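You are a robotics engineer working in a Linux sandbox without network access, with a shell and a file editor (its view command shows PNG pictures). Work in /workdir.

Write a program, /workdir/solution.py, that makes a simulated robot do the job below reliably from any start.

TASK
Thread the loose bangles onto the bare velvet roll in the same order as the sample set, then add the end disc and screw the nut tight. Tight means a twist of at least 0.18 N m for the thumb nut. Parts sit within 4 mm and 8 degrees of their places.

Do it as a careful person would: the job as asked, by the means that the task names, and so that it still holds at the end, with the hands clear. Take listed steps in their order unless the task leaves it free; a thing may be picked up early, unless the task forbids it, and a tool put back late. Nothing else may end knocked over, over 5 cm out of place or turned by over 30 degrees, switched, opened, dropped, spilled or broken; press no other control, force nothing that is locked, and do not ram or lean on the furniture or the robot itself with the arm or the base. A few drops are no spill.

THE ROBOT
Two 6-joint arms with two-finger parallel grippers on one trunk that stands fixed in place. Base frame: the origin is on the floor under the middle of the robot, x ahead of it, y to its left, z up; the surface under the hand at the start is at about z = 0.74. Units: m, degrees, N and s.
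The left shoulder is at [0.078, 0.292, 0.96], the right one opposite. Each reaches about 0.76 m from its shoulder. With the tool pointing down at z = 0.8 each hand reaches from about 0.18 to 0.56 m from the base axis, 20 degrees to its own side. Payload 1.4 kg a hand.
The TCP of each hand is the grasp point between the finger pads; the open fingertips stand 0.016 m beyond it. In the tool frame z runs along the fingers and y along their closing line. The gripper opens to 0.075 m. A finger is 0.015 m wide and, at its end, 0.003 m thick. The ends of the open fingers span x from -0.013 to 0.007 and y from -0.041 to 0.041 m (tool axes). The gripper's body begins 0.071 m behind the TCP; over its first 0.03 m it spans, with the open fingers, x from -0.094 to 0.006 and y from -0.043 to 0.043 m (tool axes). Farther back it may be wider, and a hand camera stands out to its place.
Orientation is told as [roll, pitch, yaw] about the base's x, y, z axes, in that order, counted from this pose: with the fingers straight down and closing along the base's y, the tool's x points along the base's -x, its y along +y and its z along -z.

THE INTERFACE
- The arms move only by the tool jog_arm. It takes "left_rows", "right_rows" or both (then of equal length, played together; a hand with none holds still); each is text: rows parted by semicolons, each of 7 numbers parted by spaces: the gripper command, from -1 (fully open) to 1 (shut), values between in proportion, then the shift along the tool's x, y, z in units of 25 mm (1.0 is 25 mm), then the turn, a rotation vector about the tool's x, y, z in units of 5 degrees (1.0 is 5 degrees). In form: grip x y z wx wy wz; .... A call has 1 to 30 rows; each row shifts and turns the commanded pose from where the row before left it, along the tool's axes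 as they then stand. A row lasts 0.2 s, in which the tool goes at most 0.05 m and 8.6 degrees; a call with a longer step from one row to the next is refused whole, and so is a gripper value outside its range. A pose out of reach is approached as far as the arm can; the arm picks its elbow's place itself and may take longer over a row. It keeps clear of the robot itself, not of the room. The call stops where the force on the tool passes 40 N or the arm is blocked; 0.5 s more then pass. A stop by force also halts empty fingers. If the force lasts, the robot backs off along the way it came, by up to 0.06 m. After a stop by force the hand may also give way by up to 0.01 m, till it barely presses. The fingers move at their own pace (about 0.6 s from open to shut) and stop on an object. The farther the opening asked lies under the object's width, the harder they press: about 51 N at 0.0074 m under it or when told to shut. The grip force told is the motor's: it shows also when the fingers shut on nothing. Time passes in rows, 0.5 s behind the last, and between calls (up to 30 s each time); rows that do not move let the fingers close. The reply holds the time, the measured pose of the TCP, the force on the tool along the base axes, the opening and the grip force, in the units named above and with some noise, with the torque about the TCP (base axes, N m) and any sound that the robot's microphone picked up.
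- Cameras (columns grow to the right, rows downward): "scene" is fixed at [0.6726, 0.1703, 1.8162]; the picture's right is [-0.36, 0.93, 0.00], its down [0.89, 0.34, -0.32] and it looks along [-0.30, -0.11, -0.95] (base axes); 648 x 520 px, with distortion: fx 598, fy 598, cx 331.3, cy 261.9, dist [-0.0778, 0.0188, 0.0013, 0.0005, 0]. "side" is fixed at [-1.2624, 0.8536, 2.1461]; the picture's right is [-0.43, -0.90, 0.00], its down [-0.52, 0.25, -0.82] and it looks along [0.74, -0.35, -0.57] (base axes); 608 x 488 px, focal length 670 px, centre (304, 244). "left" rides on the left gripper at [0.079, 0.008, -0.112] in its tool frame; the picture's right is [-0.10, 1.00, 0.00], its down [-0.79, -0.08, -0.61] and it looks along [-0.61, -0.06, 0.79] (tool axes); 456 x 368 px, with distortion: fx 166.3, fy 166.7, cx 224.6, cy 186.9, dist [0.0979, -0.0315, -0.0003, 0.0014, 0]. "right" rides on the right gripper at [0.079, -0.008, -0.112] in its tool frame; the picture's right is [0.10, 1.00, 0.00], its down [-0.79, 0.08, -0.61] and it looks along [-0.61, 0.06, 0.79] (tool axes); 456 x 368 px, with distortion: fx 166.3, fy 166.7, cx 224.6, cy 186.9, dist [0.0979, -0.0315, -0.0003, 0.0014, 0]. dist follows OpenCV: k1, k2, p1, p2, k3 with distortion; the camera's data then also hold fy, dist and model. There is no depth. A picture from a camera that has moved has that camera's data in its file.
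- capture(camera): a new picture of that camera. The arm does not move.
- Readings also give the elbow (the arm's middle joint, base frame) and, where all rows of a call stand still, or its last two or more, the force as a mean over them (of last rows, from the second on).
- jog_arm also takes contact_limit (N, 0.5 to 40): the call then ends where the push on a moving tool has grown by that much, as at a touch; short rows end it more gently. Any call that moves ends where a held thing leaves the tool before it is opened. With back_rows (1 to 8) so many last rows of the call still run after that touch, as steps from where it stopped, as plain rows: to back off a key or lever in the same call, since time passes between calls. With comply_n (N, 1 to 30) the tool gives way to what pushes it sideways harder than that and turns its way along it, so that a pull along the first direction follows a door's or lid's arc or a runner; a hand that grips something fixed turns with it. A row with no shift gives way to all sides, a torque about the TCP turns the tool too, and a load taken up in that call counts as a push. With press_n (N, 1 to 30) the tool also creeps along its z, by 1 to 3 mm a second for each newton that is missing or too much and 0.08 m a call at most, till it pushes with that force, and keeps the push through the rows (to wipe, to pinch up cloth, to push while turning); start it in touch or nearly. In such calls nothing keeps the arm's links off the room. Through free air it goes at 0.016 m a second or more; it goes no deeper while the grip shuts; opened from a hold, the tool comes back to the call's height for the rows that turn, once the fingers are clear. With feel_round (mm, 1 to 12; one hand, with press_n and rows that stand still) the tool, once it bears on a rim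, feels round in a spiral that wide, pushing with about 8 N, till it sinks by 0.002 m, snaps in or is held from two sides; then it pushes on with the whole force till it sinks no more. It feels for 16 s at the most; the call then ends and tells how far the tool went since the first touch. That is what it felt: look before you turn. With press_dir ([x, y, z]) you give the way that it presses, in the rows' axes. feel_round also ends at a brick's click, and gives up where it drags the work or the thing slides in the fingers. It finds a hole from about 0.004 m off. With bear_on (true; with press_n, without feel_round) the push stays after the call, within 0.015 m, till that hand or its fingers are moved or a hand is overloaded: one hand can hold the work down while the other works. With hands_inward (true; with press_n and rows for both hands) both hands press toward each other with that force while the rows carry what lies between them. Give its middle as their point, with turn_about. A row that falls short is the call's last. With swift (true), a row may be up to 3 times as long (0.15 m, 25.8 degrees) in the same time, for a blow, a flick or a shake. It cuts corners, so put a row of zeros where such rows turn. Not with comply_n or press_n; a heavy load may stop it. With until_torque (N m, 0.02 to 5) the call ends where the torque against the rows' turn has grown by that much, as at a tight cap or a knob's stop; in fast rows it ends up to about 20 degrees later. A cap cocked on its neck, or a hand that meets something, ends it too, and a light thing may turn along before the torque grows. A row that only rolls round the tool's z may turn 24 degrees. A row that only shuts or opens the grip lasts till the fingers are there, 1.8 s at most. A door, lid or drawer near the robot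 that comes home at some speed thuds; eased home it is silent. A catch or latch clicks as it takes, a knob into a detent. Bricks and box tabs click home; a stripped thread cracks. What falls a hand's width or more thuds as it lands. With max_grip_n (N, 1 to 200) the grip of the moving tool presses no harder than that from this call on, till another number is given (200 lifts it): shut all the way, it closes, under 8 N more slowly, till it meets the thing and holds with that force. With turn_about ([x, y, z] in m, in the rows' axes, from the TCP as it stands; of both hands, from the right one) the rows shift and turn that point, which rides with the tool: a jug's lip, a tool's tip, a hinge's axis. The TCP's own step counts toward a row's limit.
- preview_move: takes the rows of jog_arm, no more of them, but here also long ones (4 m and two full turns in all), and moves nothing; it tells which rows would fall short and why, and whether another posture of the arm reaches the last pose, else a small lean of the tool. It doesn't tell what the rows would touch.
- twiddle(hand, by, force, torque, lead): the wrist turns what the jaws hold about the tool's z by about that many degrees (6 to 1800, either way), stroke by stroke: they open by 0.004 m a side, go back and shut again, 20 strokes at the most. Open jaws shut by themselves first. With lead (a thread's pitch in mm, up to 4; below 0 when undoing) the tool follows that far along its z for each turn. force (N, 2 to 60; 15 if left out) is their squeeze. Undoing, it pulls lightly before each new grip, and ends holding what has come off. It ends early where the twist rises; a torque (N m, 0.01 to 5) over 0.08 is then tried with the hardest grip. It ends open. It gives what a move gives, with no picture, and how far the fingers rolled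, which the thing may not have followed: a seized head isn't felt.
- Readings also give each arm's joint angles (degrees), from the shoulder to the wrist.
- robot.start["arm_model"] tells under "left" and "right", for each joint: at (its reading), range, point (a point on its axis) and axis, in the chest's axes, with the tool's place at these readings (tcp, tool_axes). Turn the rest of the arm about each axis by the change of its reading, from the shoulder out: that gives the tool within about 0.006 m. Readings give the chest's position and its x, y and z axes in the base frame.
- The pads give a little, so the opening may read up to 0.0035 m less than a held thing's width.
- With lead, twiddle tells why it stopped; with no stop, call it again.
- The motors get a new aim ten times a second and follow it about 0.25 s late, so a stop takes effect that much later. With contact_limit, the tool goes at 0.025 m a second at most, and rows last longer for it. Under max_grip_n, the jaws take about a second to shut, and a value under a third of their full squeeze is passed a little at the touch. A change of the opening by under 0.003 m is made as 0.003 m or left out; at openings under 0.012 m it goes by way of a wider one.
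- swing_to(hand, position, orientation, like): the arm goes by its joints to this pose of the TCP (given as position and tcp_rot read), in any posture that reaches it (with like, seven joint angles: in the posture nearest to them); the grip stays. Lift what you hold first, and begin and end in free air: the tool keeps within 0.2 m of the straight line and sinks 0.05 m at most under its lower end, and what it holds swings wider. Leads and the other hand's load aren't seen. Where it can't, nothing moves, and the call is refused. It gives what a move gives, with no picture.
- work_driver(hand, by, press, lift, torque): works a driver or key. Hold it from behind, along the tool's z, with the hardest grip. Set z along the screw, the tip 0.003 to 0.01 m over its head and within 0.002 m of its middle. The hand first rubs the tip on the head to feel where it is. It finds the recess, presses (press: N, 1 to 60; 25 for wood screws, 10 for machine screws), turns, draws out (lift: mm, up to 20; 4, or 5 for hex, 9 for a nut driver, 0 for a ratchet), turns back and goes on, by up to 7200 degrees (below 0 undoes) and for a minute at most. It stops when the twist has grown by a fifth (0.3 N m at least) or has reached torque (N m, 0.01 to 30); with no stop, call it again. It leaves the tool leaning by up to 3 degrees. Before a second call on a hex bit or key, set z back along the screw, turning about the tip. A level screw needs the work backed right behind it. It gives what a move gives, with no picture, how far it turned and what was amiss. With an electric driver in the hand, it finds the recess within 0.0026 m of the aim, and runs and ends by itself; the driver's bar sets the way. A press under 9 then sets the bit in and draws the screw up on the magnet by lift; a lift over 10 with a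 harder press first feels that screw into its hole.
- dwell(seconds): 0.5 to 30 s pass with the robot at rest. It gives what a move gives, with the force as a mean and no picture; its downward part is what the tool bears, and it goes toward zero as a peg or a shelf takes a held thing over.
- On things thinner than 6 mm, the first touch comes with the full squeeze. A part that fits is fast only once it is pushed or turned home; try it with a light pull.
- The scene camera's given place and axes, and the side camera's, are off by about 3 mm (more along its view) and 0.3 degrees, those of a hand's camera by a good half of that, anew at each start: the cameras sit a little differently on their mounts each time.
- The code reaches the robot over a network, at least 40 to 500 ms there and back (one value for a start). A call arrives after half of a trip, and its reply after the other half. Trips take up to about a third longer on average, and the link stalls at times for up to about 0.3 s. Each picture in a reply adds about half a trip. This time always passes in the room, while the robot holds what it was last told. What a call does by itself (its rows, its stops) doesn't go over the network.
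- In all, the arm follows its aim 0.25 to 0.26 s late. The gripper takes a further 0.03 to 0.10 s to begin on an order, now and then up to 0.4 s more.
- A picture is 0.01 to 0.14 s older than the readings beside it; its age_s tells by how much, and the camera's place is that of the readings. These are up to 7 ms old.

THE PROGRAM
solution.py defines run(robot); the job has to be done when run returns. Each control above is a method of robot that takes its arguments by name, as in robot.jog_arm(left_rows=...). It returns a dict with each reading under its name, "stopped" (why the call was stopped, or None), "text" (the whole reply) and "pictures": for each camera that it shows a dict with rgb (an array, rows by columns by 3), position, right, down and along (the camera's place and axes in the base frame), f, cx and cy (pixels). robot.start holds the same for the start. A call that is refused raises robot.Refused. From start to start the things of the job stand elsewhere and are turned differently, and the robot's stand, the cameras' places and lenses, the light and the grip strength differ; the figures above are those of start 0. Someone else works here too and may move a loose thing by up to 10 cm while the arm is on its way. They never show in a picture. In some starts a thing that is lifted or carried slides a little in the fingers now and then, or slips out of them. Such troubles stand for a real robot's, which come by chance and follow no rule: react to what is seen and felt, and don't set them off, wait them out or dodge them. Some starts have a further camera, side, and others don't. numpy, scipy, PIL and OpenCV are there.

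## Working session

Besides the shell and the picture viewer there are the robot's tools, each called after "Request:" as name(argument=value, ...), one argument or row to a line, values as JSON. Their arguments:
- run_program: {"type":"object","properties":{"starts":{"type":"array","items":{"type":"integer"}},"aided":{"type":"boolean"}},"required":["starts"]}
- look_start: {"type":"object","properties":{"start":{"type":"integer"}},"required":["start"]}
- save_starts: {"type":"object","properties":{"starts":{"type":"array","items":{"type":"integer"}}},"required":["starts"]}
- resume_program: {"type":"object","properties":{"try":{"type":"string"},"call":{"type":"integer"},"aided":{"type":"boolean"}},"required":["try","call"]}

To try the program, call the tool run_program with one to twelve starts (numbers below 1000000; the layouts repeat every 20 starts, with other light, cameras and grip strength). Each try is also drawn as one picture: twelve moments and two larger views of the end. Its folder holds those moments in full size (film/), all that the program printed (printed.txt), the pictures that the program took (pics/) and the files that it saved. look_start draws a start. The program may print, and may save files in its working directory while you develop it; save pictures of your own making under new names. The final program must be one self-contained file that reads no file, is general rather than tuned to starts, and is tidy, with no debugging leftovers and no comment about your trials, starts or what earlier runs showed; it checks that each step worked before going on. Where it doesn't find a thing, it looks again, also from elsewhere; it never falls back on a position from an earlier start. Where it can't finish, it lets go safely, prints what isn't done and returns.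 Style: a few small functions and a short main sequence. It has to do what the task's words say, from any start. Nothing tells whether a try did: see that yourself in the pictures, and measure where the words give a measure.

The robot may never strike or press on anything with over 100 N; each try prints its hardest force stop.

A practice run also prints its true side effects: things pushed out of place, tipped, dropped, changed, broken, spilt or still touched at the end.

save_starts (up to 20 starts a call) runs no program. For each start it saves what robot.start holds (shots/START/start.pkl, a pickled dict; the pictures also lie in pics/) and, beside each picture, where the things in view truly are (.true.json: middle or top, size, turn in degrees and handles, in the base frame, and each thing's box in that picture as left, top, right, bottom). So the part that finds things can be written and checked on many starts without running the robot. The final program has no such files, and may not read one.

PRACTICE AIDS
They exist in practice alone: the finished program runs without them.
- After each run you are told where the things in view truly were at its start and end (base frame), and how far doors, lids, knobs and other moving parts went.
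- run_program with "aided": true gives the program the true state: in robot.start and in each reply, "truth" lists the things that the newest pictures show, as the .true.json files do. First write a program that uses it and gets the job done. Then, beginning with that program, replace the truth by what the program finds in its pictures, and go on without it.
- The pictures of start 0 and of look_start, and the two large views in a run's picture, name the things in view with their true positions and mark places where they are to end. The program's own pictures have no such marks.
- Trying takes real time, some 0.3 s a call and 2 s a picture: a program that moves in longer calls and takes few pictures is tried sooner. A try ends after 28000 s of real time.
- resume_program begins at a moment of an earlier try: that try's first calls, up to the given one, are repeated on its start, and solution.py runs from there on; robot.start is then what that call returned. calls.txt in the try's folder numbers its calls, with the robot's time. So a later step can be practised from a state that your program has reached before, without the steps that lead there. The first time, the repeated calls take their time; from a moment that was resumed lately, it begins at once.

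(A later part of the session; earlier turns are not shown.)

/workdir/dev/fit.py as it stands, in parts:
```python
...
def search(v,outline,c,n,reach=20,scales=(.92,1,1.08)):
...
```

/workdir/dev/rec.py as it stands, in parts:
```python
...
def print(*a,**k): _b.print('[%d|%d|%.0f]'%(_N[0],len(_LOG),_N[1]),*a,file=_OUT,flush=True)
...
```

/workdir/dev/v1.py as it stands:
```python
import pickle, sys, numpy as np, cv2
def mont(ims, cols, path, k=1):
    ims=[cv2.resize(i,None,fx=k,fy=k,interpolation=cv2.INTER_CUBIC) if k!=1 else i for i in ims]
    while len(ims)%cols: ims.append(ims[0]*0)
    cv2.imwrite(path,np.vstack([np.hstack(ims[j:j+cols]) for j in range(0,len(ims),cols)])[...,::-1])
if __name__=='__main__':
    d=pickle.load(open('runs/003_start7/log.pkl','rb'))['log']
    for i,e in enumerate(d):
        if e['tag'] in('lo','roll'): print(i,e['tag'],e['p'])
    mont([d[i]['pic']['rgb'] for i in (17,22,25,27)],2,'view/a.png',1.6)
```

```bash
cd /workdir; grep -n -A32 "def nudge\|def poke\|def tap" src_ctx8/60_job.py | head -70; grep -n -A14 "def plan_nudge\|def plan_poke" src_ctx8/50_arm.py; ls runs | tr '\n' ' '; for d in runs/029_start5*; do echo "== $d"; grep -E "sunk|check|poke|nudge|tap" $d/out.txt | cut -c1-150 | head -12; done
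```

```text
002_start0 003_start0 003_start7 004_start0 004_start9 006_start0 007_start0 008_start0 009_start0 010_start0 011_start0 012_start0 013_start101 013_start103 014_start101 014_start103 014_start106 014_start107 014_start112 014_start116 014_start117 014_start118 015_start106 016_start106 017_start203 017_start206 017_start207 017_start212 018_start200 018_start203 019_start200 019_start203 019_start209 020_start200 020_start203 021_start200 021_start203 022_start200 022_start203 023_start200 023_start203 024_start200 024_start203 024_start206 024_start211 025_start300 025_start303 025_start306 025_start307 025_start312 025_start316 025_start401 025_start402 025_start407 025_start409 025_start410 025_start417 026_start401 026_start402 027_start0 027_start7 028_start308 028_start313 028_start506 028_start511 029_start320 029_start323 029_start325 029_start327 029_start336 029_start338 029_start525 029_start526 029_start527 029_start528 029_start530 029_start535 030_start340 030_start343 030_start350 030_start355 030_start601 030_start604 030_start607 030_start608 030_start613 030_start614 030_start616 030_start619 == runs/029_start525
[130|36|342] sunk gold 13.6 TRUE(+2.1 -0.6 +153.0) 10/0 g58.6
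[133|37|346] check gold q0.74 vote -0.34 caught z144 tilt 20 q0.66 [(146, 18)]
[169|43|452] check gold q0.73 vote +0.12 caught z147 tilt 41 q0.26 []
[171|44|454] check gold q0.72 vote +0.20 caught z151 tilt 46 q0.30 []
[232|62|605] sunk teal 10.1 TRUE(+1.0 +0.0 +156.0) 2/0 g58.3
[235|63|609] check teal q0.69 vote +0.03 caught z155 tilt 32 q0.40 [(28, 0)]
[239|64|626] check teal q0.74 vote +0.15 caught z148 tilt 38 q0.22 [(28, 0)]
[241|65|628] check teal q0.72 vote +0.14 caught z145 tilt 36 q0.24 [(28, 0)]
[275|77|696] sunk pearl 12.8 TRUE(+2.2 -0.5 +156.0) 3/0 g56.7
[278|78|699] check pearl q0.70 vote -0.35 caught z147 tilt 13 q0.74 [(146, 15)]
[306|89|748] sunk pearl 17.1 TRUE(+0.0 +0.0 +148.0) 4/0 g58.0
[309|90|752] check pearl q0.71 vote -0.09 caught z149 tilt 40 q0.32 [(39, 0)]
== runs/029_start526
[92|30|280] sunk gold 8.3 TRUE(+1.4 +0.1 +155.0) 2/0 g57.7
[95|31|284] check gold q0.78 vote +0.50 caught z151 tilt 37 q0.38 [(27, 0)]
[150|47|402] sunk teal 13.7 TRUE(-0.7 -0.7 +156.0) 4/0 g58.5
[153|48|407] check teal q0.71 vote -0.45 caught z148 tilt 18 q0.76 [(148, 17)]
[185|54|487] check teal q0.69 vote -0.04 caught z147 tilt 46 q0.24 []
[187|55|492] check teal q0.70 vote +0.07 caught z152 tilt 35 q0.31 []
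[189|56|494] check teal q0.70 vote +0.17 caught z148 tilt 42 q0.31 []
[194|57|513] check teal q0.70 vote -0.42 caught z154 tilt 34 q0.31 []
[199|58|533] check teal q0.67 vote -0.20 caught z147 tilt 37 q0.26 []
[204|59|553] check teal q0.69 vote -0.41 caught z152 tilt 36 q0.31 []
[236|71|613] sunk teal 15.3 TRUE(+1.4 +0.1 +150.0) 12/0 g58.5
[239|72|616] check teal q0.75 vote +0.50 caught z148 tilt 44 q0.34 [(38, 0)]
== runs/029_start527
[87|30|268] sunk gold 8.1 TRUE(+1.9 -0.6 +155.0) 5/0 g56.8
[90|31|273] check gold q0.66 vote +0.11 caught z147 tilt 21 q0.66 [(146, 16)]
[116|36|335] check gold q0.72 vote +0.50 caught z147 tilt 40 q0.25 [(27, 0)]
[149|48|403] sunk teal 8.4 TRUE(+1.2 +0.7 +156.0) 2/0 g57.8
[152|49|407] check teal q0.66 vote +0.50 caught z151 tilt 41 q0.50 [(38, 0)]
[162|51|438] check teal q0.68 vote +0.50 caught z147 tilt 39 q0.22 [(38, 0)]
[195|63|504] sunk pearl 14.4 TRUE(-1.2 -0.7 +154.0) 5/0 g58.7
[198|64|509] check pearl q0.63 vote -0.39 caught z143 tilt 17 q0.76 [(146, 17)]
[231|70|602] check pearl q0.73 vote +0.00 caught z147 tilt 43 q0.25 []
[233|71|608] check pearl q0.73 vote -0.14 caught z148 tilt 42 q0.27 []
[235|72|614] check pearl q0.72 vote -0.02 caught z147 tilt 42 q0.26 []
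[237|73|620] check pearl q0.75 vote -0.25 caught z147 tilt 39 q0.26 []
== runs/029_start528
[88|30|269] sunk gold 8.8 TRUE(-1.0 -0.3 +154.0) 1/0 g58.1
[91|31|273] check gold q0.73 vote +0.50 caught z150 tilt 41 q0.31 [(27, 0)]
[123|43|341] sunk teal 14.5 TRUE(+1.0 +0.3 +156.0) 2/0 g58.8
[126|44|346] check teal q0.69 vote +0.50 caught z152 tilt 49 q0.27 [(38, 0)]
[157|56|410] sunk pearl 7.0 TRUE(-1.0 -0.3 +155.0) 2/0 g58.4
[160|57|414] check pearl q0.71 vote +0.50 caught z149 tilt 41 q0.31 [(49, 0)]
[220|75|554] sunk blue 14.8 TRUE(+2.2 -0.3 +156.0) 8/0 g58.8
[223|76|559] check blue q0.67 vote -0.43 caught z148 tilt 22 q0.69 [(149, 22)]
[256|87|624] sunk blue 17.2 TRUE(+0.0 +0.0 +149.0) 2/0 g58.4
[259|88|628] check blue q0.67 vote +0.50 caught z151 tilt 38 q0.27 [(60, 0)]
[297|100|720] sunk green 12.2 TRUE(+3.2 -0.0 +154.0) 12/0 g57.7
[300|101|724] check green q0.66 vote -0.24 caught z147 tilt 27 q0.68 [(147, 23)]
== runs/029_start530
[93|32|284] sunk gold 7.9 TRUE(+2.2 -0.0 +154.0) 8/0 g58.3
[96|33|290] check gold q0.76 vote -0.19 caught z144 tilt 17 q0.68 [(147, 17)]
[131|39|398] check gold q0.78 vote +0.39 caught z144 tilt 22 q0.21 []
[178|53|512] sunk teal 11.2 TRUE(+2.2 -0.0 +156.0) 6/0 g57.8
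[181|54|517] check teal q0.67 vote -0.32 caught z148 tilt 26 q0.69 [(149, 23)]
[210|59|600] check teal q0.66 vote +0.15 caught z151 tilt 47 q0.74 [(149, 46)]
[295|81|825] sunk teal 19.0 TRUE(+0.0 +0.0 +148.0) 1/0 g58.3
[298|82|830] check teal q0.76 vote -0.15 caught z149 tilt 41 q0.34 [(28, 0)]
[302|83|849] check teal q0.74 vote +0.15 caught z151 tilt 41 q0.27 [(28, 0)]
[304|84|851] check teal q0.75 vote +0.24 caught z149 tilt 42 q0.26 [(28, 0)]
[309|85|872] check teal q0.73 vote -0.18 caught z147 tilt 47 q0.25 [(28, 0)]
[314|86|893] check teal q0.74 vote +0.01 caught z151 tilt 37 q0.30 [(28, 0)]
== runs/029_start535
[84|30|244] sunk gold 12.4 TRUE(+2.8 +0.4 +155.0) 6/0 g57.9
[87|31|247] check gold q0.75 vote -0.21 caught z145 tilt 23 q0.70 [(147, 22)]
[126|40|344] check gold q0.81 vote +0.13 caught z151 tilt 36 q0.28 []
[128|41|346] check gold q0.78 vote +0.17 caught z153 tilt 42 q0.29 []
[133|42|365] check gold q0.67 vote -0.05 caught z145 tilt 34 q0.22 []
[138|43|385] check gold q0.80 vote +0.06 caught z147 tilt 36 q0.21 []
[168|55|441] sunk teal 6.8 TRUE(+0.8 -0.6 +156.0) 5/0 g58.3
[171|56|445] check teal q0.75 vote -0.12 caught z152 tilt 37 q0.33 [(28, 0)]
[175|57|462] check teal q0.78 vote +0.17 caught z151 tilt 38 q0.23 [(28, 0)]
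[177|58|463] check teal q0.78 vote +0.21 caught z150 tilt 42 q0.27 [(28, 0)]
[182|59|482] check teal q0.68 vote +0.16 caught z146 tilt 35 q0.22 [(28, 0)]
[218|71|555] sunk pearl 15.3 TRUE(+1.4 +0.2 +153.0) 11/0 g58.5
```

```bash
cd /workdir; grep -h spread runs/030_start60[48]/out.txt runs/030_start614/out.txt | cut -c1-200 | head -24; cat dev/mm.py; cat dev/rec.py
```

```text
[158|40|401] spread 26:+1,-0,158T146/18 26:+1,-0,158T146/18 32:+3,-2,158 37:+3,-3,158 42:+3,-3,158 47:+3,-5,158T146/18 ([0.375, 0.075], 0)
[193|46|485] spread 26:-1,-1,159T146/18 26:-1,-1,159T146/18 32:-0,-4,159 37:+0,-6,159 42:+1,-7,159 47:+2,-9,160T146/18 ([0.375, 0.075], 0)
[229|52|570] spread 26:+0,-0,159T146/18 26:+0,-0,159T146/18 32:+1,-2,159 37:+1,-3,159 42:+1,-5,159 47:+2,-6,159T146/18 ([0.375, 0.075], 0)
[261|58|646] spread 26:-0,-1,159T146/18 26:-0,-1,159T146/18 32:-0,-3,159 37:+1,-5,160 42:+1,-6,159 47:+2,-7,159T146/18 ([0.375, 0.075], 0)
[334|71|809] spread 26:-0,+1,173T151/13 26:+0,+1,173T151/13 32:-0,+2,173 36:-1,+2,173 41:-2,+4,172 47:-3,+5,172T151/13 ([0.325, 0.11], 6)
[418|88|1011] spread 26:+1,+1,159T151/13 26:+0,+1,157T151/13 32:+0,+1,155 36:+1,+1,154 42:+1,+1,151 48:+1,+1,147T151/13 ([0.325, 0.11], 6)
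[590|128|1405] spread 26:-2,-0,168T152/29 26:-2,-0,168T152/29 32:-1,+1,167 37:-3,+3,164 42:-3,+2,160 47:-3,+2,157 ([0.318, 0.116], 6)
[992|234|2274] spread 14:+5,+0,170T152/35 26:+7,+1,165T152/30 32:+8,+2,165 36:+10,+2,165 42:+11,+3,165 47:+12,+4,164T152/31 ([0.324, 0.117], 7)
[1022|240|2339] spread 26:-2,-1,166T151/29 26:-1,-1,166T151/29 32:-2,-1,166 37:-3,-2,165 42:-2,-3,165 47:-1,-4,165T151/26 ([0.319, 0.118], 5)
[1055|246|2411] spread 26:+0,-2,158T152/26 26:+1,-2,158T152/26 32:+1,-3,159 37:+0,-4,158 42:+0,-5,158 47:+0,-5,158T151/25 ([0.318, 0.119], 5)
[1128|258|2580] spread 14:+5,-3,162T148/47 26:+2,-3,156T148/49 32:+2,-5,156 37:+3,-5,156 42:+3,-7,156 47:+4,-9,156T148/48 ([0.331, 0.109], 0)
[177|51|391] spread 26:+0,-0,157T149/26 26:-0,-0,156T149/26 32:+0,-1,155 37:+1,+1,154 42:+1,+1,153 46:+2,+0,147 ([0.386, 0.129], 0)
[252|70|543] spread 26:+0,-1,160T148/24 26:+0,-1,160T148/24 32:+1,-4,160 37:+1,-6,160 42:+2,-9,161 47:+2,-11,161T148/23 ([0.386, 0.129], 0)
[288|76|620] spread 26:+1,-1,161T148/23 26:+1,-1,162T148/23 32:+2,-3,162 37:+2,-4,162 42:+3,-4,162 47:+1,-2,156T147/21 ([0.386, 0.129], 0)
[318|82|680] spread 26:-1,-1,160T147/22 26:-0,-0,160T147/22 32:+0,-3,161 37:+1,-5,161 42:+1,-7,161 46:+1,-10,162T147/22 ([0.386, 0.129], 0)
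[351|88|750] spread 26:-0,-1,161T147/22 26:-0,-1,161T147/22 32:+0,-3,161 37:+1,-4,161 42:+1,-6,161 47:+2,-6,161T147/22 ([0.386, 0.129], 0)
[427|100|920] spread 14:+1,+0,168T147/48 26:+1,+0,162T147/48 32:+1,-1,161 37:+1,-0,158 42:+1,+0,154 45:+1,-0,151T147/47 ([0.356, 0.146], 0)
[456|106|970] spread 14:+1,-0,167T147/45 26:+3,-2,168T148/43 32:+4,-4,168 37:+5,-4,168 42:+5,-1,163 47:+5,-1,156T149/38 ([0.356, 0.146], 0)
[487|112|1031] spread 14:+1,-1,162T149/38 26:+2,-5,162T148/39 32:+2,-7,162 37:+2,-10,163 42:+2,-11,163 46:+3,-13,163T149/38 ([0.356, 0.146], 0)
[520|118|1104] spread 14:+1,-1,160T148/36 26:+2,-5,160T148/35 32:+2,-8,160 37:+3,-11,161 42:+4,-12,161 47:+4,-15,161T148/35 ([0.356, 0.146], 0)
[567|126|1211] spread 14:+1,-0,160T148/35 26:+1,-0,160T149/26 32:+2,-3,159 37:+2,-5,160 42:+2,-7,160 47:+3,-9,160T148/29 ([0.356, 0.146], 0)
[600|132|1280] spread 14:+0,-1,159T148/29 26:+1,-5,160T148/29 32:+1,-6,160 37:+1,-6,160 42:+2,-7,160 46:+3,-8,160T148/29 ([0.356, 0.147], 0)
[630|138|1338] spread 14:+0,+1,160T148/29 26:+1,-4,160T148/29 32:+1,-6,161 37:+2,-8,161 42:+2,-10,161 46:+2,-12,161T148/29 ([0.356, 0.147], 0)
[663|144|1411] spread 14:+1,-1,160T148/29 26:+1,-6,160T148/29 32:+2,-9,160 37:+2,-11,160 42:+3,-12,161 47:+3,-14,161T148/29 ([0.356, 0.147], 0)
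"""mm.py half k RUN:idx,idx RUN:idx ... [-n]: crops from several runs"""
from off import *
s=int(sys.argv[1]); k=float(sys.argv[2]); ims=[]
for a in sys.argv[3:]:
    if a[0]=='-': continue
    run,idx=a.split(':'); run=glob.glob(f'/workdir/runs/{run.replace("_","_start")}')[0].split('/')[-1]; D,W,A=setup(run)
    for i in eval('['+idx+']'):
        e=D['log'][i]; v=vw(D,W,A,i); items=[]
        for corner,sq,c,ax in e['note'].get('items',[]):
            sh=Shape(*corner); sh.squeeze=sq; items.append((sh,c,ax,''))
        cx,cy=228,165
        if items: _,c,ax,_=max(items,key=lambda t:t[1][2]); cx,cy=v.pixel(c+(.1*ax if c[2]<.76 and len(items[0][0].corner)>7 else 0)).clip(s,[456-s,368-s]).astype(int)
        box=None if s>150 else (cx-s,cx+s,cy-s,cy+s)
        im=draw(v,items if '-n' not in sys.argv else [],k,box).copy(); cv2.putText(im,run[-3:]+':'+str(i),(4,16),0,.55,(255,255,0),2); ims.append(im)
mont(ims,max(1,1700//ims[0].shape[1]),'view/a.png')


# ======== DEV ONLY: recording wrapper ========
import pickle as _pickle, builtins as _b, traceback as _tb, time as _time
np.set_printoptions(precision=4,suppress=True,linewidth=220)
_LIMIT=globals().get('_LIMIT',(3600,5400)); _W0=_time.time()
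_OUT=open('out.txt','w'); _LOG=[]; _N=[0,0.]
def print(*a,**k): _b.print('[%d|%d|%.0f]'%(_N[0],len(_LOG),_N[1]),*a,file=_OUT,flush=True)
class _Rec:
    def __init__(s,robot): s._r=robot; s.start=robot.start; s.Refused=robot.Refused; s.last=dict(robot.start); s.truth=robot.start.get('truth')
    def __getattr__(s,name):
        f=getattr(s._r,name)
        def call(**k):
            try: return call2(**k)
            except s.Refused as e: print('REFUSED',name,str(e)[:200]); raise
        def call2(**k):
            r=f(**k); _N[0]+=1
            if name=='swing_to':
                h=k['hand']; d=np.subtract(r[h+'_position'],s.last[h+'_position'])*1000; w=np.subtract(r[h+'_tcp_rot'],s.last[h+'_tcp_rot'])
                if abs(d).max()>3 or abs(w).max()>2 or _N[0]<20: print('RENEW',h,d.round(0),w.round(1),'%.1f s'%(r['time_s']-_N[1]),r['stopped'])
            if r.get('stopped') and 'left the tool' in r['stopped']: print('LEFT',list(k)[0],r['stopped'][:200])
            if r.get('truth') is not None: s.truth=r['truth']
            if name=='capture':
                _LOG.append(dict(call=_N[0],side=k['camera'],pic=r['pictures'][k['camera']],truth=r.get('truth'),read={a:b for a,b in s.last.items() if a.startswith(('left','right'))},note={}))
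            else: s.last=r; _N[1]=r.get('time_s',0)
            if r.get('stopped') and 'left the tool' not in r['stopped']:
                h='left' if 'left hand' in r['stopped'] else 'right'
                print('STOPPED',r['stopped'][:100],r[h+'_position'],r[h+'_tcp_rot'],r[h+'_force'],[f.name for f in _tb.extract_stack()[-7:-1]])
            for l in r.get('text','').split('\n') if name!='capture' else []:
                if l and not l.startswith(('time_s','left_','right_','chest ','stopped','truth','left joints allow','right joints allow','stops so far')): print('TEXT',l[:250])
            if _N[1]>_LIMIT[0] or _time.time()-_W0>_LIMIT[1]: raise RuntimeError('dev limit')
            return r
        return call
_run=run
def run(robot):
    global _AIDED; _AIDED=robot.start.get('truth') is not None
    rec=_Rec(robot); t0=_time.process_time(); w0=_time.time()
    try: _run(rec)
    except Exception: print(_tb.format_exc())
    finally:
        print('cpu %.0f wall %.0f'%(_time.process_time()-t0,_time.time()-w0)); _pickle.dump(dict(log=_LOG,start=robot.start,extra=globals().get('_EXTRA')),open('log.pkl','wb'))
```

```bash
cd /workdir; grep -B9 -E "sunk gold 0.0 TRUE\(-3.1|sunk pearl 0.0 TRUE\(-3.6" runs/030_start613/out.txt | cut -c1-150; grep -B5 -E "sunk gold 0.0 TRUE\(-1.4" runs/030_start604/out.txt | cut -c1-150;  grep -B6 -E "sunk pearl 0.0 TRUE\(\+1.7" runs/030_start614/out.txt | cut -c1-150; grep -B5 -E "sunk pearl 0.0 TRUE\(-1.4" runs/030_start616/out.txt | cut -c1-150; cat dev/off.py
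```

```text
[478|97|1080] LEFT right_rows stopped in row 2 (right hand): the held thing left the tool; the commanded pose is now the measured one
[481|98|1085] held gold q0.63 in(-1.1 -0.4 +14.3) L15.8/-1 g58.5 T(+3.1 +1.5 +0.9) tilt 1
[481|98|1085] cond gold 0 (+0.0 +0.0 +0.0)
[485|98|1097] watch 8.661 27.558 -56.543 0.16
[490|100|1106]   low (-1.9 -1.8 +42.1) TRUE(-4.0 -1.3 +44.0) 0/0 own-1.9 q0.66/0.67/0.58 q0.68 in(-1.0 -0.7 +14.0) L15.7/-0 g58.5 
[493|102|1109]   low (+5.6 +2.5 +14.2) TRUE(-1.7 +3.2 +15.0) 1/0 own-0.7 q0.65/0.74/0.51 q0.70 in(-0.7 -0.7 +13.6) L15.9/-0 g58.5 m1(-0.6 +0.9 +3.5)
[500|104|1121]   low (-5.0 +0.1 -0.6) TRUE(-6.7 +0.2 +1.0) 1/0 own-6.4 q0.62/0.73/0.56 q0.69 in(-0.4 -0.6 +13.0) L15.6/-1 g58.5 m5(+0.4 +0.3 -0.2)
[504|106|1126]   low (+1.0 +0.0 -0.0) TRUE(-2.2 +0.1 +3.0) 1/0 own-2.3 q0.65/0.72/0.51 q0.70 in(-0.1 -0.7 +12.5) L15.8/-1 g58.5 m2(-0.2 -0.1 +0.3)
[507|108|1129]   low (+0.1 -0.1 +0.8) TRUE(-3.1 +0.5 +4.0) 1/0 own-3.8 q0.64/0.72/0.50 q0.70 in(-0.1 -0.7 +12.5) L15.9/-1 g58.5 m1(-0.3 -0.1 +0.5)
[508|109|1129] sunk gold 0.0 TRUE(-3.1 +0.5 +165.0) 1/0 g58.5
--
[1117|248|2329]   low (+3.0 -0.8 +35.3) TRUE(+0.9 -0.5 +37.0) 1/0 own+0.4 q0.66/0.76/0.49 q0.54 in(+0.6 -0.9 +11.9) L18.0/-0 g58.1 
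[1121|250|2334]   low (-1.8 +0.6 +9.2) TRUE(-3.1 +0.5 +10.0) 2/0 own-3.6 q0.65/0.70/0.50 q0.58 in(+0.9 -0.9 +11.7) L18.6/-0 g58.1 m2(-1.0 +0.2 -1.0)
[1126|252|2341]   low (+2.6 -0.5 -1.7) TRUE(-0.9 +0.5 +1.0) 2/0 own-0.9 q0.64/0.69/0.42 q0.52 in(+0.7 -1.6 +13.9) L20.8/2 g58.1 m3(+0.4 +0.0 +0.2)
[1129|254|2344]   low (-1.0 -0.5 -0.9) TRUE(-4.0 +0.9 +2.0) 4/0 own-2.5 q0.63/0.69/0.40 q0.52 in(-0.4 -1.7 +15.9) L20.1/3 g58.1 m1(-0.4 -0.0 -1.5)
[1136|256|2356]   low (+0.6 +1.9 -4.3) TRUE(-2.7 +1.4 +3.0) 4/0 own+2.9 q0.64/0.69/0.43 q0.53 in(-1.5 -0.0 +24.9) L27.7/0 g58.1 m5(-0.1 +0.2 -0.1)
[1140|258|2361]   low (-4.9 -0.3 +6.7) TRUE(-5.8 -0.4 +7.0) 11/0 own-4.0 q0.68/0.70/0.51 q0.60 in(-0.8 -0.3 +14.8) L17.4/-0 g58.1 m2(-0.4 -0.1 +0.2)
[1143|260|2365]   low (+2.5 -1.3 -1.5) TRUE(+0.0 +0.0 +1.0) 1/0 own+1.9 q0.64/0.68/0.45 q0.56 in(-0.7 -1.6 +16.0) L19.1/3 g58.1 m1(+0.3 -0.2 -0.2)
[1147|262|2370]   low (+1.2 +0.6 +1.4) TRUE(-2.2 +0.0 +4.0) 3/0 own-2.2 q0.65/0.69/0.45 q0.59 in(+0.0 -0.8 +13.4) L18.3/-0 g58.1 m2(+0.1 -0.4 +0.2)
[1151|264|2375]   low (+0.7 -0.3 +0.5) TRUE(-3.6 -0.4 +3.0) 2/0 own-4.1 q0.64/0.70/0.34 q0.51 in(+0.6 -1.3 +13.3) L20.1/1 g58.1 m2(-0.1 -0.0 +0.8)
[1152|265|2375] sunk pearl 0.0 TRUE(-3.6 -0.4 +164.0) 2/0 g58.1
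[111|27|304] cond gold 0 (+0.0 +0.0 +0.0)
[114|27|314] watch 8.666 -36.518 51.138 0.161
[120|29|326]   low (-3.6 -3.2 +36.4) TRUE(-4.8 -3.6 +37.0) 1/0 own-3.8 q0.73/0.74/0.65 q0.73 in(+5.7 -1.2 +13.8) L5.8/0 g57.6 
[124|31|332]   low (+1.2 +2.3 +7.9) TRUE(-0.4 +2.2 +9.0) 1/0 own+0.7 q0.77/0.75/0.61 q0.72 in(+5.6 -1.2 +13.9) L5.9/0 g57.6 m2(+0.4 +0.5 -0.7)
[130|33|342]   low (+0.4 +0.2 -1.2) TRUE(-1.4 +0.2 +1.0) 1/0 own-0.8 q0.76/0.72/0.60 q0.72 in(+5.6 -1.2 +13.8) L5.8/0 g57.6 m4(-0.5 +0.0 -0.5)
[131|34|342] sunk gold 0.0 TRUE(-1.4 +0.2 +162.0) 1/0 g57.6
[200|61|483] cond pearl 2 (+0.0 -0.0 +0.0)
[203|61|493] watch 8.613 33.958 -55.2 0.161
[208|63|503]   low (+2.6 +1.6 +35.4) TRUE(+4.7 +1.6 +33.0) 1/0 own+2.6 q0.80/0.78/0.52 q0.61 in(+4.2 +0.1 +9.1) L18.5/-0 g58.2 
[211|65|507]   low (+0.3 -0.4 +6.0) TRUE(+2.2 -0.3 +6.0) 3/0 own+0.4 q0.75/0.72/0.51 q0.63 in(+3.6 -0.0 +10.1) L18.2/-0 g58.2 m1(-1.6 -0.2 -1.8)
[219|67|523]   low (-0.6 +1.8 -1.3) TRUE(+1.1 +1.7 -1.0) 2/0 own-0.0 q0.75/0.71/0.53 q0.59 in(+3.8 -0.1 +10.9) L19.8/0 g58.2 m6(-0.1 +1.8 -0.8)
[225|69|535]   low (+0.4 -0.6 +0.8) TRUE(+2.2 -0.3 +1.0) 4/0 own+0.6 q0.74/0.73/0.52 q0.60 in(+3.2 -0.0 +10.7) L18.0/-0 g58.2 m4(-0.1 -0.3 -0.4)
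[226|70|535] sunk pearl 0.0 TRUE(+1.7 -1.1 +162.0) 4/0 g58.2
[703|162|1521] cond pearl 2 (-0.0 +0.0 +0.0)
[707|162|1534] watch 8.564 -40.932 43.754 0.16
[712|164|1542]   low (-1.5 +2.4 +31.9) TRUE(-1.9 +2.3 +32.0) 1/0 own-2.1 q0.69/0.76/0.35 q0.60 in(+2.7 -0.2 +12.3) L25.8/0 g58.4 
[715|166|1546]   low (+0.0 +0.2 +13.5) TRUE(-1.4 +0.1 +14.0) 2/0 own-1.1 q0.74/0.71/0.43 q0.62 in(+3.1 -0.1 +11.7) L26.1/1 g58.4 m1(-1.4 -0.3 +3.8)
[718|168|1548]   low (+0.2 -0.5 -0.7) TRUE(-1.4 +0.1 +1.0) 4/0 own-1.2 q0.72/0.70/0.44 q0.57 in(+2.7 -0.7 +12.0) L24.2/2 g58.4 m1(-0.4 +0.3 -0.2)
[719|169|1548] sunk pearl 0.0 TRUE(-1.4 +0.1 +162.0) 4/0 g58.4
import pickle,sys,glob,time
for f in ('10_geometry','20_shapes','30_vision','40_world'): exec(open(f'/workdir/src/{f}.py').read())
sys.path.insert(0,'/workdir/dev')
from v1 import mont
np.set_printoptions(precision=4,suppress=True,linewidth=220)
exec(open('/workdir/src/50_arm.py').read())
class _R:
    def __init__(s,start): s.start=start
class OArm(Arm):
    def __init__(s,start,side,world): super().__init__(_R(start),side,world)
    def view(s,pic,gap=.075):
        v=View(dict(pic,gap=gap),s); return v
def setup(run):
    D=load(run); W=World(); A={h:OArm(D['start'],h,W) for h in('left','right')}
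    if isinstance(D['extra'],dict) and 'state' in D['extra']: W.state=D['extra']['state'][:34].copy()
    return D,W,A
def vw(D,W,A,i):
    e=D['log'][i]
    if 'state' in e: W.state[:34]=e['state']
    return A[e['side']].view(e['pic'],e['read'][e['side']+'_finger_gap'])
def load(run): return pickle.load(open(f'/workdir/runs/{run}/log.pkl','rb'))
def kind_of(name):
    for k in list(HEIGHT)+['sample','roll']:
        if k in name: return k
def truths(T):
    return [(kind_of(t['name']),np.array([*t['centre'][:2],np.mean(t['foot_top_z']) if kind_of(t['name']) in HEIGHT else t['foot_top_z'][0]]),t['tilt']) for t in T if kind_of(t['name'])]
def draw(v,items,k=2,box=None):
    im=cv2.resize((v.rgb-12).astype(np.uint8),None,fx=k,fy=k,interpolation=cv2.INTER_CUBIC)
    for shape,c,ax,txt in items:
        P,T,W,sh=edges(v,shape,c,ax)
        if len(P):
            for (x,y),w in zip((v.pixel(c+P)+.5)*k-.5,W): cv2.circle(im,(int(x*16),int(y*16)),10 if k<5 else 24,(255,0,0) if w>.5 else (0,255,255),-1,cv2.LINE_AA,4)
        x,y=np.int32((v.pixel(c)+.5)*k).clip(-999,9999); cv2.putText(im,txt,(int(x)+8,int(y)),0,.5,(255,255,0),1,cv2.LINE_AA)
    return im if box is None else im[int(box[2]*k):int(box[3]*k),int(box[0]*k):int(box[1]*k)]
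def hue0(c): return c[0]-c[1],c[2]-c[1]
```

```bash
cd /workdir; rm -f view/*.png; python3 dev/mm.py 60 4.5 030_613:106,107,263 030_604:32 030_614:68 030_616:167; python3 -c "
from PIL import Image; print(Image.open('view/a.png').size)"
```

```text
(1620, 1080)
```

View /workdir/view/a.png

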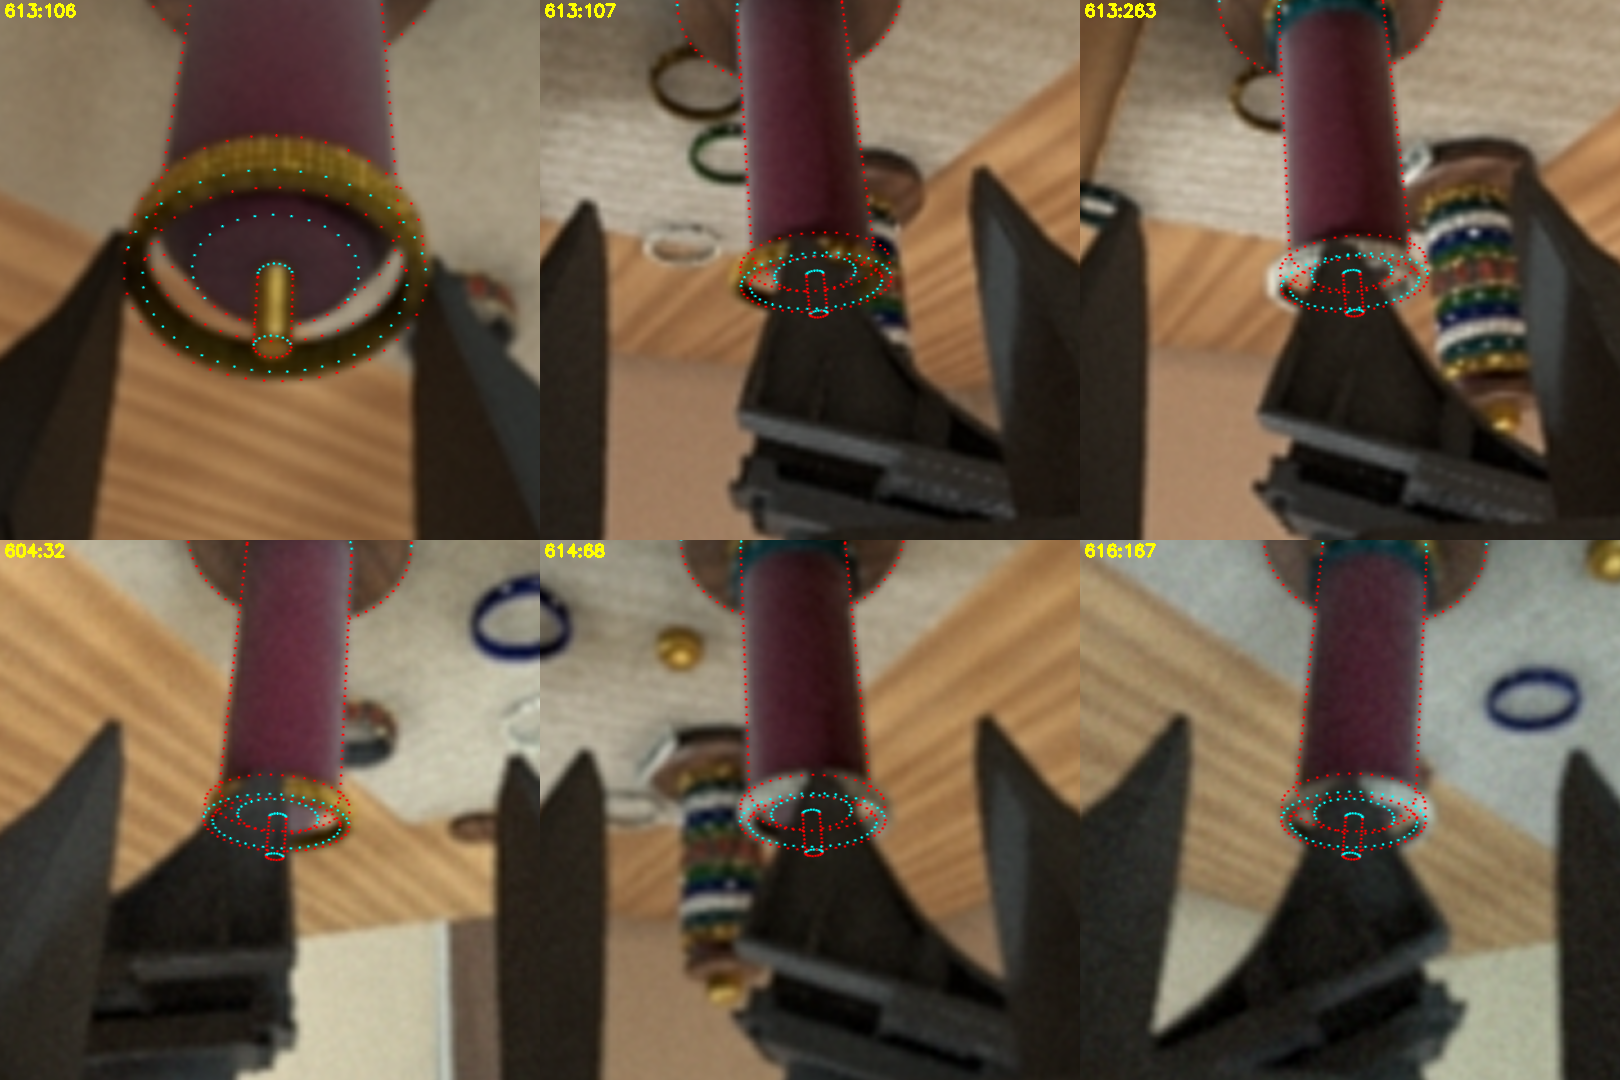

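```bash
cd /workdir; cat > dev/s3.py <<'E'
import re,glob,sys,numpy as np
rows=[]
for f in sorted(sum([glob.glob('runs/%s*/out.txt'%a) for a in sys.argv[1:]],[])):
    k=None
    for l in open(f):
        if '=====' in l: k=l.split()[-1]
        m=re.search(r'low \((.*?)\) TRUE\((.*?)\) (\d+)/(\d+) own(\S+) q(\S+)',l)
        if m and k not in('nut',):
            e=np.array(m[1].split(),float); t=np.array(m[2].split(),float); q=np.array(m[6].split('/'),float)
            if int(m[4])==0 and int(m[3])<5 and q.min()>.3 and abs(t[:2]).max()<8: rows.append((f[5:17],k,t[2],e[0]-t[0],float(m[5])-t[0],e[1]-t[1],e[2]-t[2]))
for lo,hi in((-9,5),(5,20),(20,60)):
    R=[r for r in rows if lo<=r[2]<hi]; A=np.array([r[3:] for r in R]); print('z',lo,hi,len(R),'fused x, own x, y, z: mean',A.mean(0).round(2),'sd',A.std(0).round(2),'corr',np.corrcoef(A[:,0],A[:,1])[0,1].round(2),'avg sd',A[:,:2].mean(1).std().round(2))
R=[r for r in rows if r[2]<12]
for key in(0,1):
  for s in sorted({r[key] for r in R}):
    A=np.array([r[3:] for r in R if r[key]==s]); print(s,len(A),A.mean(0).round(1),A.std(0).round(1))
E
python3 dev/s3.py 029_start5 030
```

```text
z -9 5 137 fused x, own x, y, z: mean [ 0.16 -0.18  0.04 -1.06] sd [1.44 1.95 0.54 1.09] corr 0.34 avg sd 1.4
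z 5 20 115 fused x, own x, y, z: mean [ 0.26 -0.39  0.12 -0.43] sd [0.99 1.99 0.45 0.6 ] corr 0.22 avg sd 1.21
z 20 60 97 fused x, own x, y, z: mean [ 0.55  0.08  0.16 -0.82] sd [0.73 1.63 0.45 1.74] corr 0.31 avg sd 0.99
029_start525 13 [-1.2 -2.   0.  -0.5] [1.  1.7 0.3 0.5]
029_start526 15 [ 0.2 -1.   0.2 -0.9] [0.7 1.6 0.4 0.5]
029_start527 7 [ 1.1  0.2  0.2 -0.9] [1.6 0.6 0.1 0.5]
029_start528 17 [-0.2 -1.2 -0.1 -0.2] [0.5 1.6 0.4 0.4]
029_start530 22 [ 0.1  0.   0.1 -0.9] [0.4 1.1 0.4 0.4]
029_start535 27 [-0.   0.6 -0.  -0.5] [0.6 3.4 0.8 0.7]
030_start601 15 [ 0.2  0.6  0.3 -0.8] [0.6 1.1 0.3 1.1]
030_start604 2 [ 1.7  0.8  0.  -1.6] [0.1 0.3 0.  0.6]
030_start607 18 [-0.3 -1.1  0.1 -0.5] [0.7 1.4 0.4 0.7]
030_start608 15 [ 0.  -0.7 -0.2 -0.7] [0.5 1.9 0.3 0.6]
030_start613 21 [ 2.2  0.3  0.  -2.2] [2.  2.  0.9 1.9]
030_start614 26 [-0.   0.2  0.1 -0.7] [1.  1.6 0.4 0.7]
030_start616 15 [-0.2  0.7  0.  -0.8] [1.  0.6 0.3 0.6]
blue 28 [ 0.1  0.4 -0.  -0.5] [0.5 3.5 0.8 0.6]
gold 48 [ 0.4  0.2  0.  -1. ] [1.  1.3 0.4 0.9]
green 21 [ 0.2 -0.6  0.2 -0.5] [0.5 1.2 0.4 0.5]
pearl 68 [ 0.3 -0.5  0.  -1.1] [1.9 2.  0.6 1.4]
ruby 11 [ 0.2 -1.9  0.3 -0.4] [0.5 1.7 0.4 0.5]
teal 37 [-0.2  0.2  0.1 -0.7] [0.7 1.1 0.3 0.6]
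```

```bash
cd /workdir; grep -v "LEFT" runs/030_start619/out.txt | cut -c1-170 | sed -n 1,75p
```

```text
[6|0|19] RENEW left [ 0. -0. -0.] [0.  0.  0.1] 0.8 s None
[9|1|25] RENEW left [ 0. -0.  0.] [-0.1  0.   0. ] 0.9 s None
[12|2|31] RENEW left [-0.  0.  0.] [ 0.   0.  -0.2] 0.9 s None
[15|3|35] RENEW left [ 0. -0.  0.] [ 0.  -0.1  0. ] 0.8 s None
[18|4|41] RENEW left [0. 0. 0.] [0.  0.  0.1] 0.9 s None
[54|16|113] map blue(0.24,0.18) blue(0.40,-0.02) disc(0.44,0.37) gold(0.20,-0.15) gold(0.21,0.35) green(0.22,-0.05) green(0.27,0.48) nut(0.27,0.07) pearl(0.32,0.28) pearl
[61|17|167] read sample q0.66 gold teal pearl blue green ruby green blue pearl teal gold
[63|18|169] read sample q0.68 gold teal pearl blue green ruby green blue pearl teal gold
[63|18|169] ===== gold
[68|19|186] inspect left gold [0.216 0.354 0.755] tilt 0 gold q0.65 d (-0.2 -0.1 -1.0) tilt 3 T(-0.4 -1.9 -1.0) tilt 0 
[73|20|202] track left gold [0.216 0.354 0.755] tilt 0 gold q0.42 d (+0.0 +0.3 +0.5) tilt 2 T(-0.4 -1.9 -1.0) tilt 0 m1(+3.7 -1.1 -4.1)
[75|21|205] track left gold [0.216 0.354 0.755] tilt 0 gold q0.03 d (+0.0 -1.3 +0.3) tilt 0 T(-0.4 -1.7 -0.7) tilt 0 m1(+0.2 -0.6 -1.2)
[79|22|215] inspect left gold [0.214 0.354 0.756] tilt 0 gold q0.69 d (+1.1 +0.6 -0.1) tilt 0 T(-2.2 -2.0 -0.0) tilt 0 
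[79|22|215] the gold part is not where it was; trying again
[85|23|232] inspect left gold [0.215 0.354 0.756] tilt 7 gold q0.62 d (-0.2 -0.3 -0.0) tilt 7 T(-0.9 -2.4 +0.3) tilt 0 
[90|24|248] track left gold [0.215 0.354 0.756] tilt 7 gold q0.64 d (-1.5 +0.7 +1.8) tilt 2 T(-0.9 -2.4 +0.3) tilt 0 m1(-0.2 -0.6 -0.3)
[92|25|251] track left gold [0.214 0.354 0.757] tilt 0 gold q0.00 d (+0.0 +0.0 +0.0) tilt 0 T(-1.7 -1.9 +1.2) tilt 0 m1(-0.6 +2.0 -0.1)
[96|26|261] inspect left gold [0.223 0.351 0.749] tilt 12 gold q0.56 d (+0.5 -0.0 -0.5) tilt 14 T(+7.4 -5.3 -6.7) tilt 0 
[96|26|261] the gold part is not where it was; trying again
[102|27|278] inspect left gold [0.214 0.354 0.757] tilt 0 gold q0.67 d (-0.9 +0.3 +0.4) tilt 2 T(-2.2 -2.0 +0.5) tilt 0 
[107|28|295] track left gold [0.214 0.354 0.757] tilt 0 gold q0.46 d (+0.6 -1.9 -0.1) tilt 5 T(-2.2 -2.0 +0.5) tilt 0 m1(+1.1 +0.7 +0.1)
[109|29|298] track left gold [0.214 0.353 0.757] tilt 0 gold q0.12 d (+2.3 -0.8 +2.6) tilt 1 T(-1.9 -3.3 +0.7) tilt 0 m1(-0.5 -0.4 -1.0)
[113|30|308] inspect left gold [0.215 0.354 0.756] tilt 8 gold q0.60 d (-0.2 +0.5 +0.0) tilt 8 T(-1.0 -2.0 +0.4) tilt 0 
[113|30|308] the gold part is not where it was; trying again
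[119|31|324] inspect left gold [0.215 0.354 0.757] tilt 7 gold q0.65 d (+0.2 +0.2 +0.3) tilt 7 T(-1.1 -1.6 +1.3) tilt 0 
[122|32|332] track left gold [0.215 0.354 0.757] tilt 7 gold q0.66 d (-0.5 -0.7 +0.5) tilt 3 T(-1.1 -1.6 +1.3) tilt 0 m1(+0.6 +0.4 +0.2)
[124|33|335] track left gold [0.215 0.354 0.758] tilt 0 gold q0.00 d (+0.0 +0.0 +0.0) tilt 0 T(-1.4 -2.1 +1.6) tilt 0 m1(-0.2 -1.7 -0.4)
[128|34|345] inspect left gold [0.219 0.351 0.752] tilt 9 gold q0.60 d (+2.1 -0.4 -3.6) tilt 10 T(+3.5 -4.9 -3.9) tilt 0 
[128|34|345] the gold part is not where it was; trying again
[134|35|361] inspect left gold [0.214 0.354 0.754] tilt 26 gold q0.63 d (-0.2 +0.3 +1.4) tilt 29 T(-2.0 -1.8 -1.8) tilt 0 
[139|36|378] track left gold [0.214 0.354 0.754] tilt 26 gold q0.00 d (+0.0 +0.0 +0.0) tilt 26 T(-2.0 -1.8 -1.8) tilt 0 m1(-1.2 +1.6 -0.6)
[143|37|388] inspect left gold [0.22  0.353 0.753] tilt 8 gold q0.52 d (+1.4 -1.2 -1.9) tilt 13 T(+4.3 -3.2 -3.0) tilt 0 
[143|37|388] the gold part is not where it was; trying again
[149|38|405] inspect left gold [0.214 0.355 0.755] tilt 0 gold q0.68 d (-0.6 +0.1 +0.8) tilt 1 T(-1.7 -1.4 -0.9) tilt 0 
[154|39|423] track left gold [0.214 0.355 0.755] tilt 0 gold q0.42 d (+0.7 -0.6 +0.4) tilt 1 T(-1.7 -1.4 -0.9) tilt 0 m1(+0.4 -1.7 -0.8)
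[156|40|425] track left gold [0.215 0.354 0.756] tilt 0 gold q0.18 d (-0.3 +0.2 +0.1) tilt 0 T(-1.4 -1.9 -0.4) tilt 0 m1(+0.5 -0.1 -0.1)
[160|41|435] inspect left gold [0.216 0.352 0.752] tilt 0 gold q0.69 d (+1.2 -0.4 -2.1) tilt 4 T(+0.2 -4.3 -4.1) tilt 0 
[160|41|435] the gold part is not where it was; trying again
[164|42|442] inspect left gold [0.215 0.354 0.755] tilt 0 gold q0.71 d (-0.4 +0.0 +1.3) tilt 0 T(-1.5 -2.4 -1.0) tilt 0 
[167|43|448] track left gold [0.215 0.354 0.755] tilt 0 gold q0.43 d (-0.6 +0.3 +1.8) tilt 1 T(-1.5 -2.4 -1.0) tilt 0 m1(+0.7 +0.6 +0.4)
[169|44|450] track left gold [0.214 0.354 0.756] tilt 0 gold q0.00 d (+0.0 +0.0 +0.0) tilt 0 T(-1.7 -2.2 -0.0) tilt 0 m1(-0.3 +0.1 -0.6)
[173|45|461] inspect left gold [0.214 0.354 0.757] tilt 0 gold q0.66 d (-0.3 +0.3 +0.5) tilt 4 T(-1.9 -2.0 +1.1) tilt 0 
[173|45|461] the gold part is not where it was; trying again
[179|46|477] inspect left gold [0.214 0.354 0.758] tilt 9 gold q0.61 d (-0.1 -0.6 +0.1) tilt 10 T(-1.5 -2.4 +2.1) tilt 0 
[182|47|485] track left gold [0.214 0.354 0.758] tilt 9 gold q0.56 d (-0.5 +0.8 +1.1) tilt 7 T(-1.5 -2.4 +2.1) tilt 0 m1(-2.0 -1.0 -1.6)
[184|48|488] track left gold [0.214 0.354 0.759] tilt 7 gold q0.59 d (+0.8 -0.4 -1.5) tilt 4 T(-1.8 -1.8 +2.7) tilt 0 m1(+0.9 +1.6 +2.1)
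[186|49|490] track left gold [0.215 0.354 0.758] tilt 0 gold q0.00 d (+0.0 +0.0 +0.0) tilt 0 T(-1.4 -2.1 +2.0) tilt 0 m1(+0.4 +0.6 -0.8)
[190|50|501] inspect left gold [0.213 0.354 0.755] tilt 31 gold q0.60 d (+0.2 -0.3 -0.9) tilt 35 T(-2.7 -1.5 -0.6) tilt 0 
[190|50|501] the gold part is not where it was; trying again
[198|51|527] inspect left gold [ 0.203 -0.149  0.757] tilt 6 gold q0.56 d (+2.5 -0.0 +1.1) tilt 7 T(-2.1 -0.7 +1.2) tilt 0 
[201|52|533] track left gold [ 0.203 -0.149  0.757] tilt 6 gold q0.57 d (-2.3 +0.2 +1.3) tilt 6 T(-2.1 -0.7 +1.2) tilt 0 m1(+2.0 +1.6 +5.4)
[203|53|535] track left gold [ 0.202 -0.149  0.758] tilt 6 gold q0.31 d (+0.9 -0.2 -0.5) tilt 5 T(-3.4 -0.7 +1.9) tilt 0 m1(-2.4 -0.5 -1.6)
[207|54|543] inspect left gold [ 0.2   -0.148  0.758] tilt 26 gold q0.69 d (+0.2 +0.0 +1.2) tilt 28 T(-4.8 +0.2 +2.4) tilt 0 
[207|54|543] the gold part is not where it was; trying again
[209|54|548] Not finished: the gold part does not get onto the roll. On the roll: nothing; the nut is not tight.
[215|54|566] cpu 114 wall 849
```

```bash
cd /workdir; rm -f view/*.png; python3 dev/mm.py 200 1.2 030_619:18,19,20,47,48,52; python3 -c "
from PIL import Image; print(Image.open('view/a.png').size)"; grep -E "track|inspect" runs/030_start601/out.txt | head -24 | cut -c1-150
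```

```text
(1641, 884)
[67|19|198] inspect left gold [0.221 0.238 0.757] tilt 0 gold q0.36 d (-0.1 -0.0 +0.6) tilt 1 T(+8.9 +0.6 +1.3) tilt 0 
[70|20|207] track left gold [0.221 0.238 0.757] tilt 0 gold q0.06 d (+0.9 -0.7 -0.0) tilt 1 T(+8.9 +0.6 +1.3) tilt 0 m1(+2.7 -1.8 -4.4)
[74|21|218] inspect left gold [0.221 0.238 0.757] tilt 0 none T(+8.9 +0.6 +1.3) tilt 0 
[81|22|242] inspect left gold [ 0.221 -0.189  0.753] tilt 9 gold q0.41 d (+1.3 +1.0 -4.4) tilt 12 T(+8.6 -0.4 -3.3) tilt 0 
[87|23|265] track left gold [ 0.221 -0.189  0.753] tilt 9 gold q0.36 d (-2.1 +0.6 +2.1) tilt 14 T(+8.6 -0.4 -3.3) tilt 0 m1(+0.1 +2.0 +4.2)
[93|24|280] inspect left gold [ 0.215 -0.212  0.749] tilt 0 disc q0.52 d (-0.1 -0.2 -0.7) tilt 14 T(+2.8 -23.2 -7.1) tilt 0 
[100|25|312] inspect right gold [ 0.22  -0.189  0.755] tilt 8 gold q0.58 d (-1.2 -1.2 +1.6) tilt 9 T(+8.1 -0.4 -0.7) tilt 0 
[103|26|320] track right gold [ 0.22  -0.189  0.755] tilt 8 gold q0.57 d (+0.2 -0.1 +2.5) tilt 11 T(+8.1 -0.4 -0.7) tilt 0 m1(+2.1 -1.9 -3.7)
[105|27|324] track right gold [ 0.22  -0.19   0.757] tilt 11 gold q0.38 d (-0.1 -0.6 +3.8) tilt 18 T(+8.3 -0.5 +0.8) tilt 0 m1(+1.1 +1.1 -0.7)
[108|28|330] track right gold [ 0.22  -0.19   0.759] tilt 17 gold q0.19 d (-0.4 -0.1 +0.5) tilt 21 T(+8.5 -0.9 +2.9) tilt 0 m2(-0.4 +0.3 -0.6)
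[112|29|341] inspect right gold [ 0.223 -0.188  0.752] tilt 17 ruby q0.52 d (+5.8 +2.1 -9.1) tilt 16 T(+10.7 +1.4 -3.7) tilt 0 
[116|30|350] inspect right gold [ 0.223 -0.19   0.751] tilt 10 gold q0.57 d (+0.7 +0.2 -0.1) tilt 13 T(+11.2 -0.9 -4.5) tilt 0 
[124|31|384] track left gold [ 0.223 -0.19   0.751] tilt 10 gold q0.38 d (-3.2 -1.8 -1.8) tilt 6 T(+11.2 -0.9 -4.5) tilt 0 m1(+1.0 +1.8 +3.4)
[135|32|418] inspect right gold [ 0.219 -0.189  0.756] tilt 0 gold q0.66 d (-1.6 -0.6 +2.4) tilt 4 T(+7.1 -0.4 +0.2) tilt 0 
[143|33|452] track left gold [ 0.219 -0.189  0.756] tilt 0 gold q0.01 d (+0.1 -0.7 +0.3) tilt 1 T(+7.1 -0.4 +0.2) tilt 0 m1(-0.6 -0.2 -3.4)
[147|34|462] inspect left gold [ 0.219 -0.189  0.756] tilt 0 none T(+7.2 -0.2 -0.2) tilt 0 
[154|35|484] inspect left nut [ 0.288 -0.006  0.762] tilt 0 nut q0.73 d (+0.0 +0.4 +1.2) tilt 0 T(+10.2 +0.5 +1.2) tilt 0 
[159|36|501] inspect left nut [0.433 0.395 0.761] tilt 0 none T(+155.4 +402.4 +0.1) tilt 0 
[215|53|669] inspect left gold [0.22  0.237 0.757] tilt 0 none T(+7.8 +0.2 +0.7) tilt 0 
[220|54|691] inspect left gold [ 0.219 -0.189  0.753] tilt 8 gold q0.39 d (+1.2 +0.5 -2.4) tilt 13 T(+6.6 -0.3 -3.1) tilt 0 
[228|55|726] track right gold [ 0.219 -0.189  0.753] tilt 8 gold q0.66 d (-0.1 -0.8 +5.2) tilt 1 T(+6.6 -0.3 -3.1) tilt 0 m1(+0.1 +0.1 +0.1)
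[230|56|730] track right gold [ 0.219 -0.19   0.756] tilt 0 gold q0.59 d (+0.3 -0.9 +1.7) tilt 1 T(+6.6 -0.5 -0.4) tilt 0 m1(+0.6 +0.1 -0.5)
[232|57|733] track right gold [ 0.219 -0.19   0.756] tilt 0 gold q0.59 d (-0.2 +0.5 +0.8) tilt 2 T(+6.9 -1.2 +0.5) tilt 0 m1(-0.0 +0.2 -0.3)
[254|59|797] inspect left gold [ 0.366 -0.065  0.756] tilt 0 gold q0.71 d (-0.0 +0.1 +0.2) tilt 1 T(+8.4 +0.2 +0.1) tilt 0 m3(+1.4 +1.3 +1.5)
```

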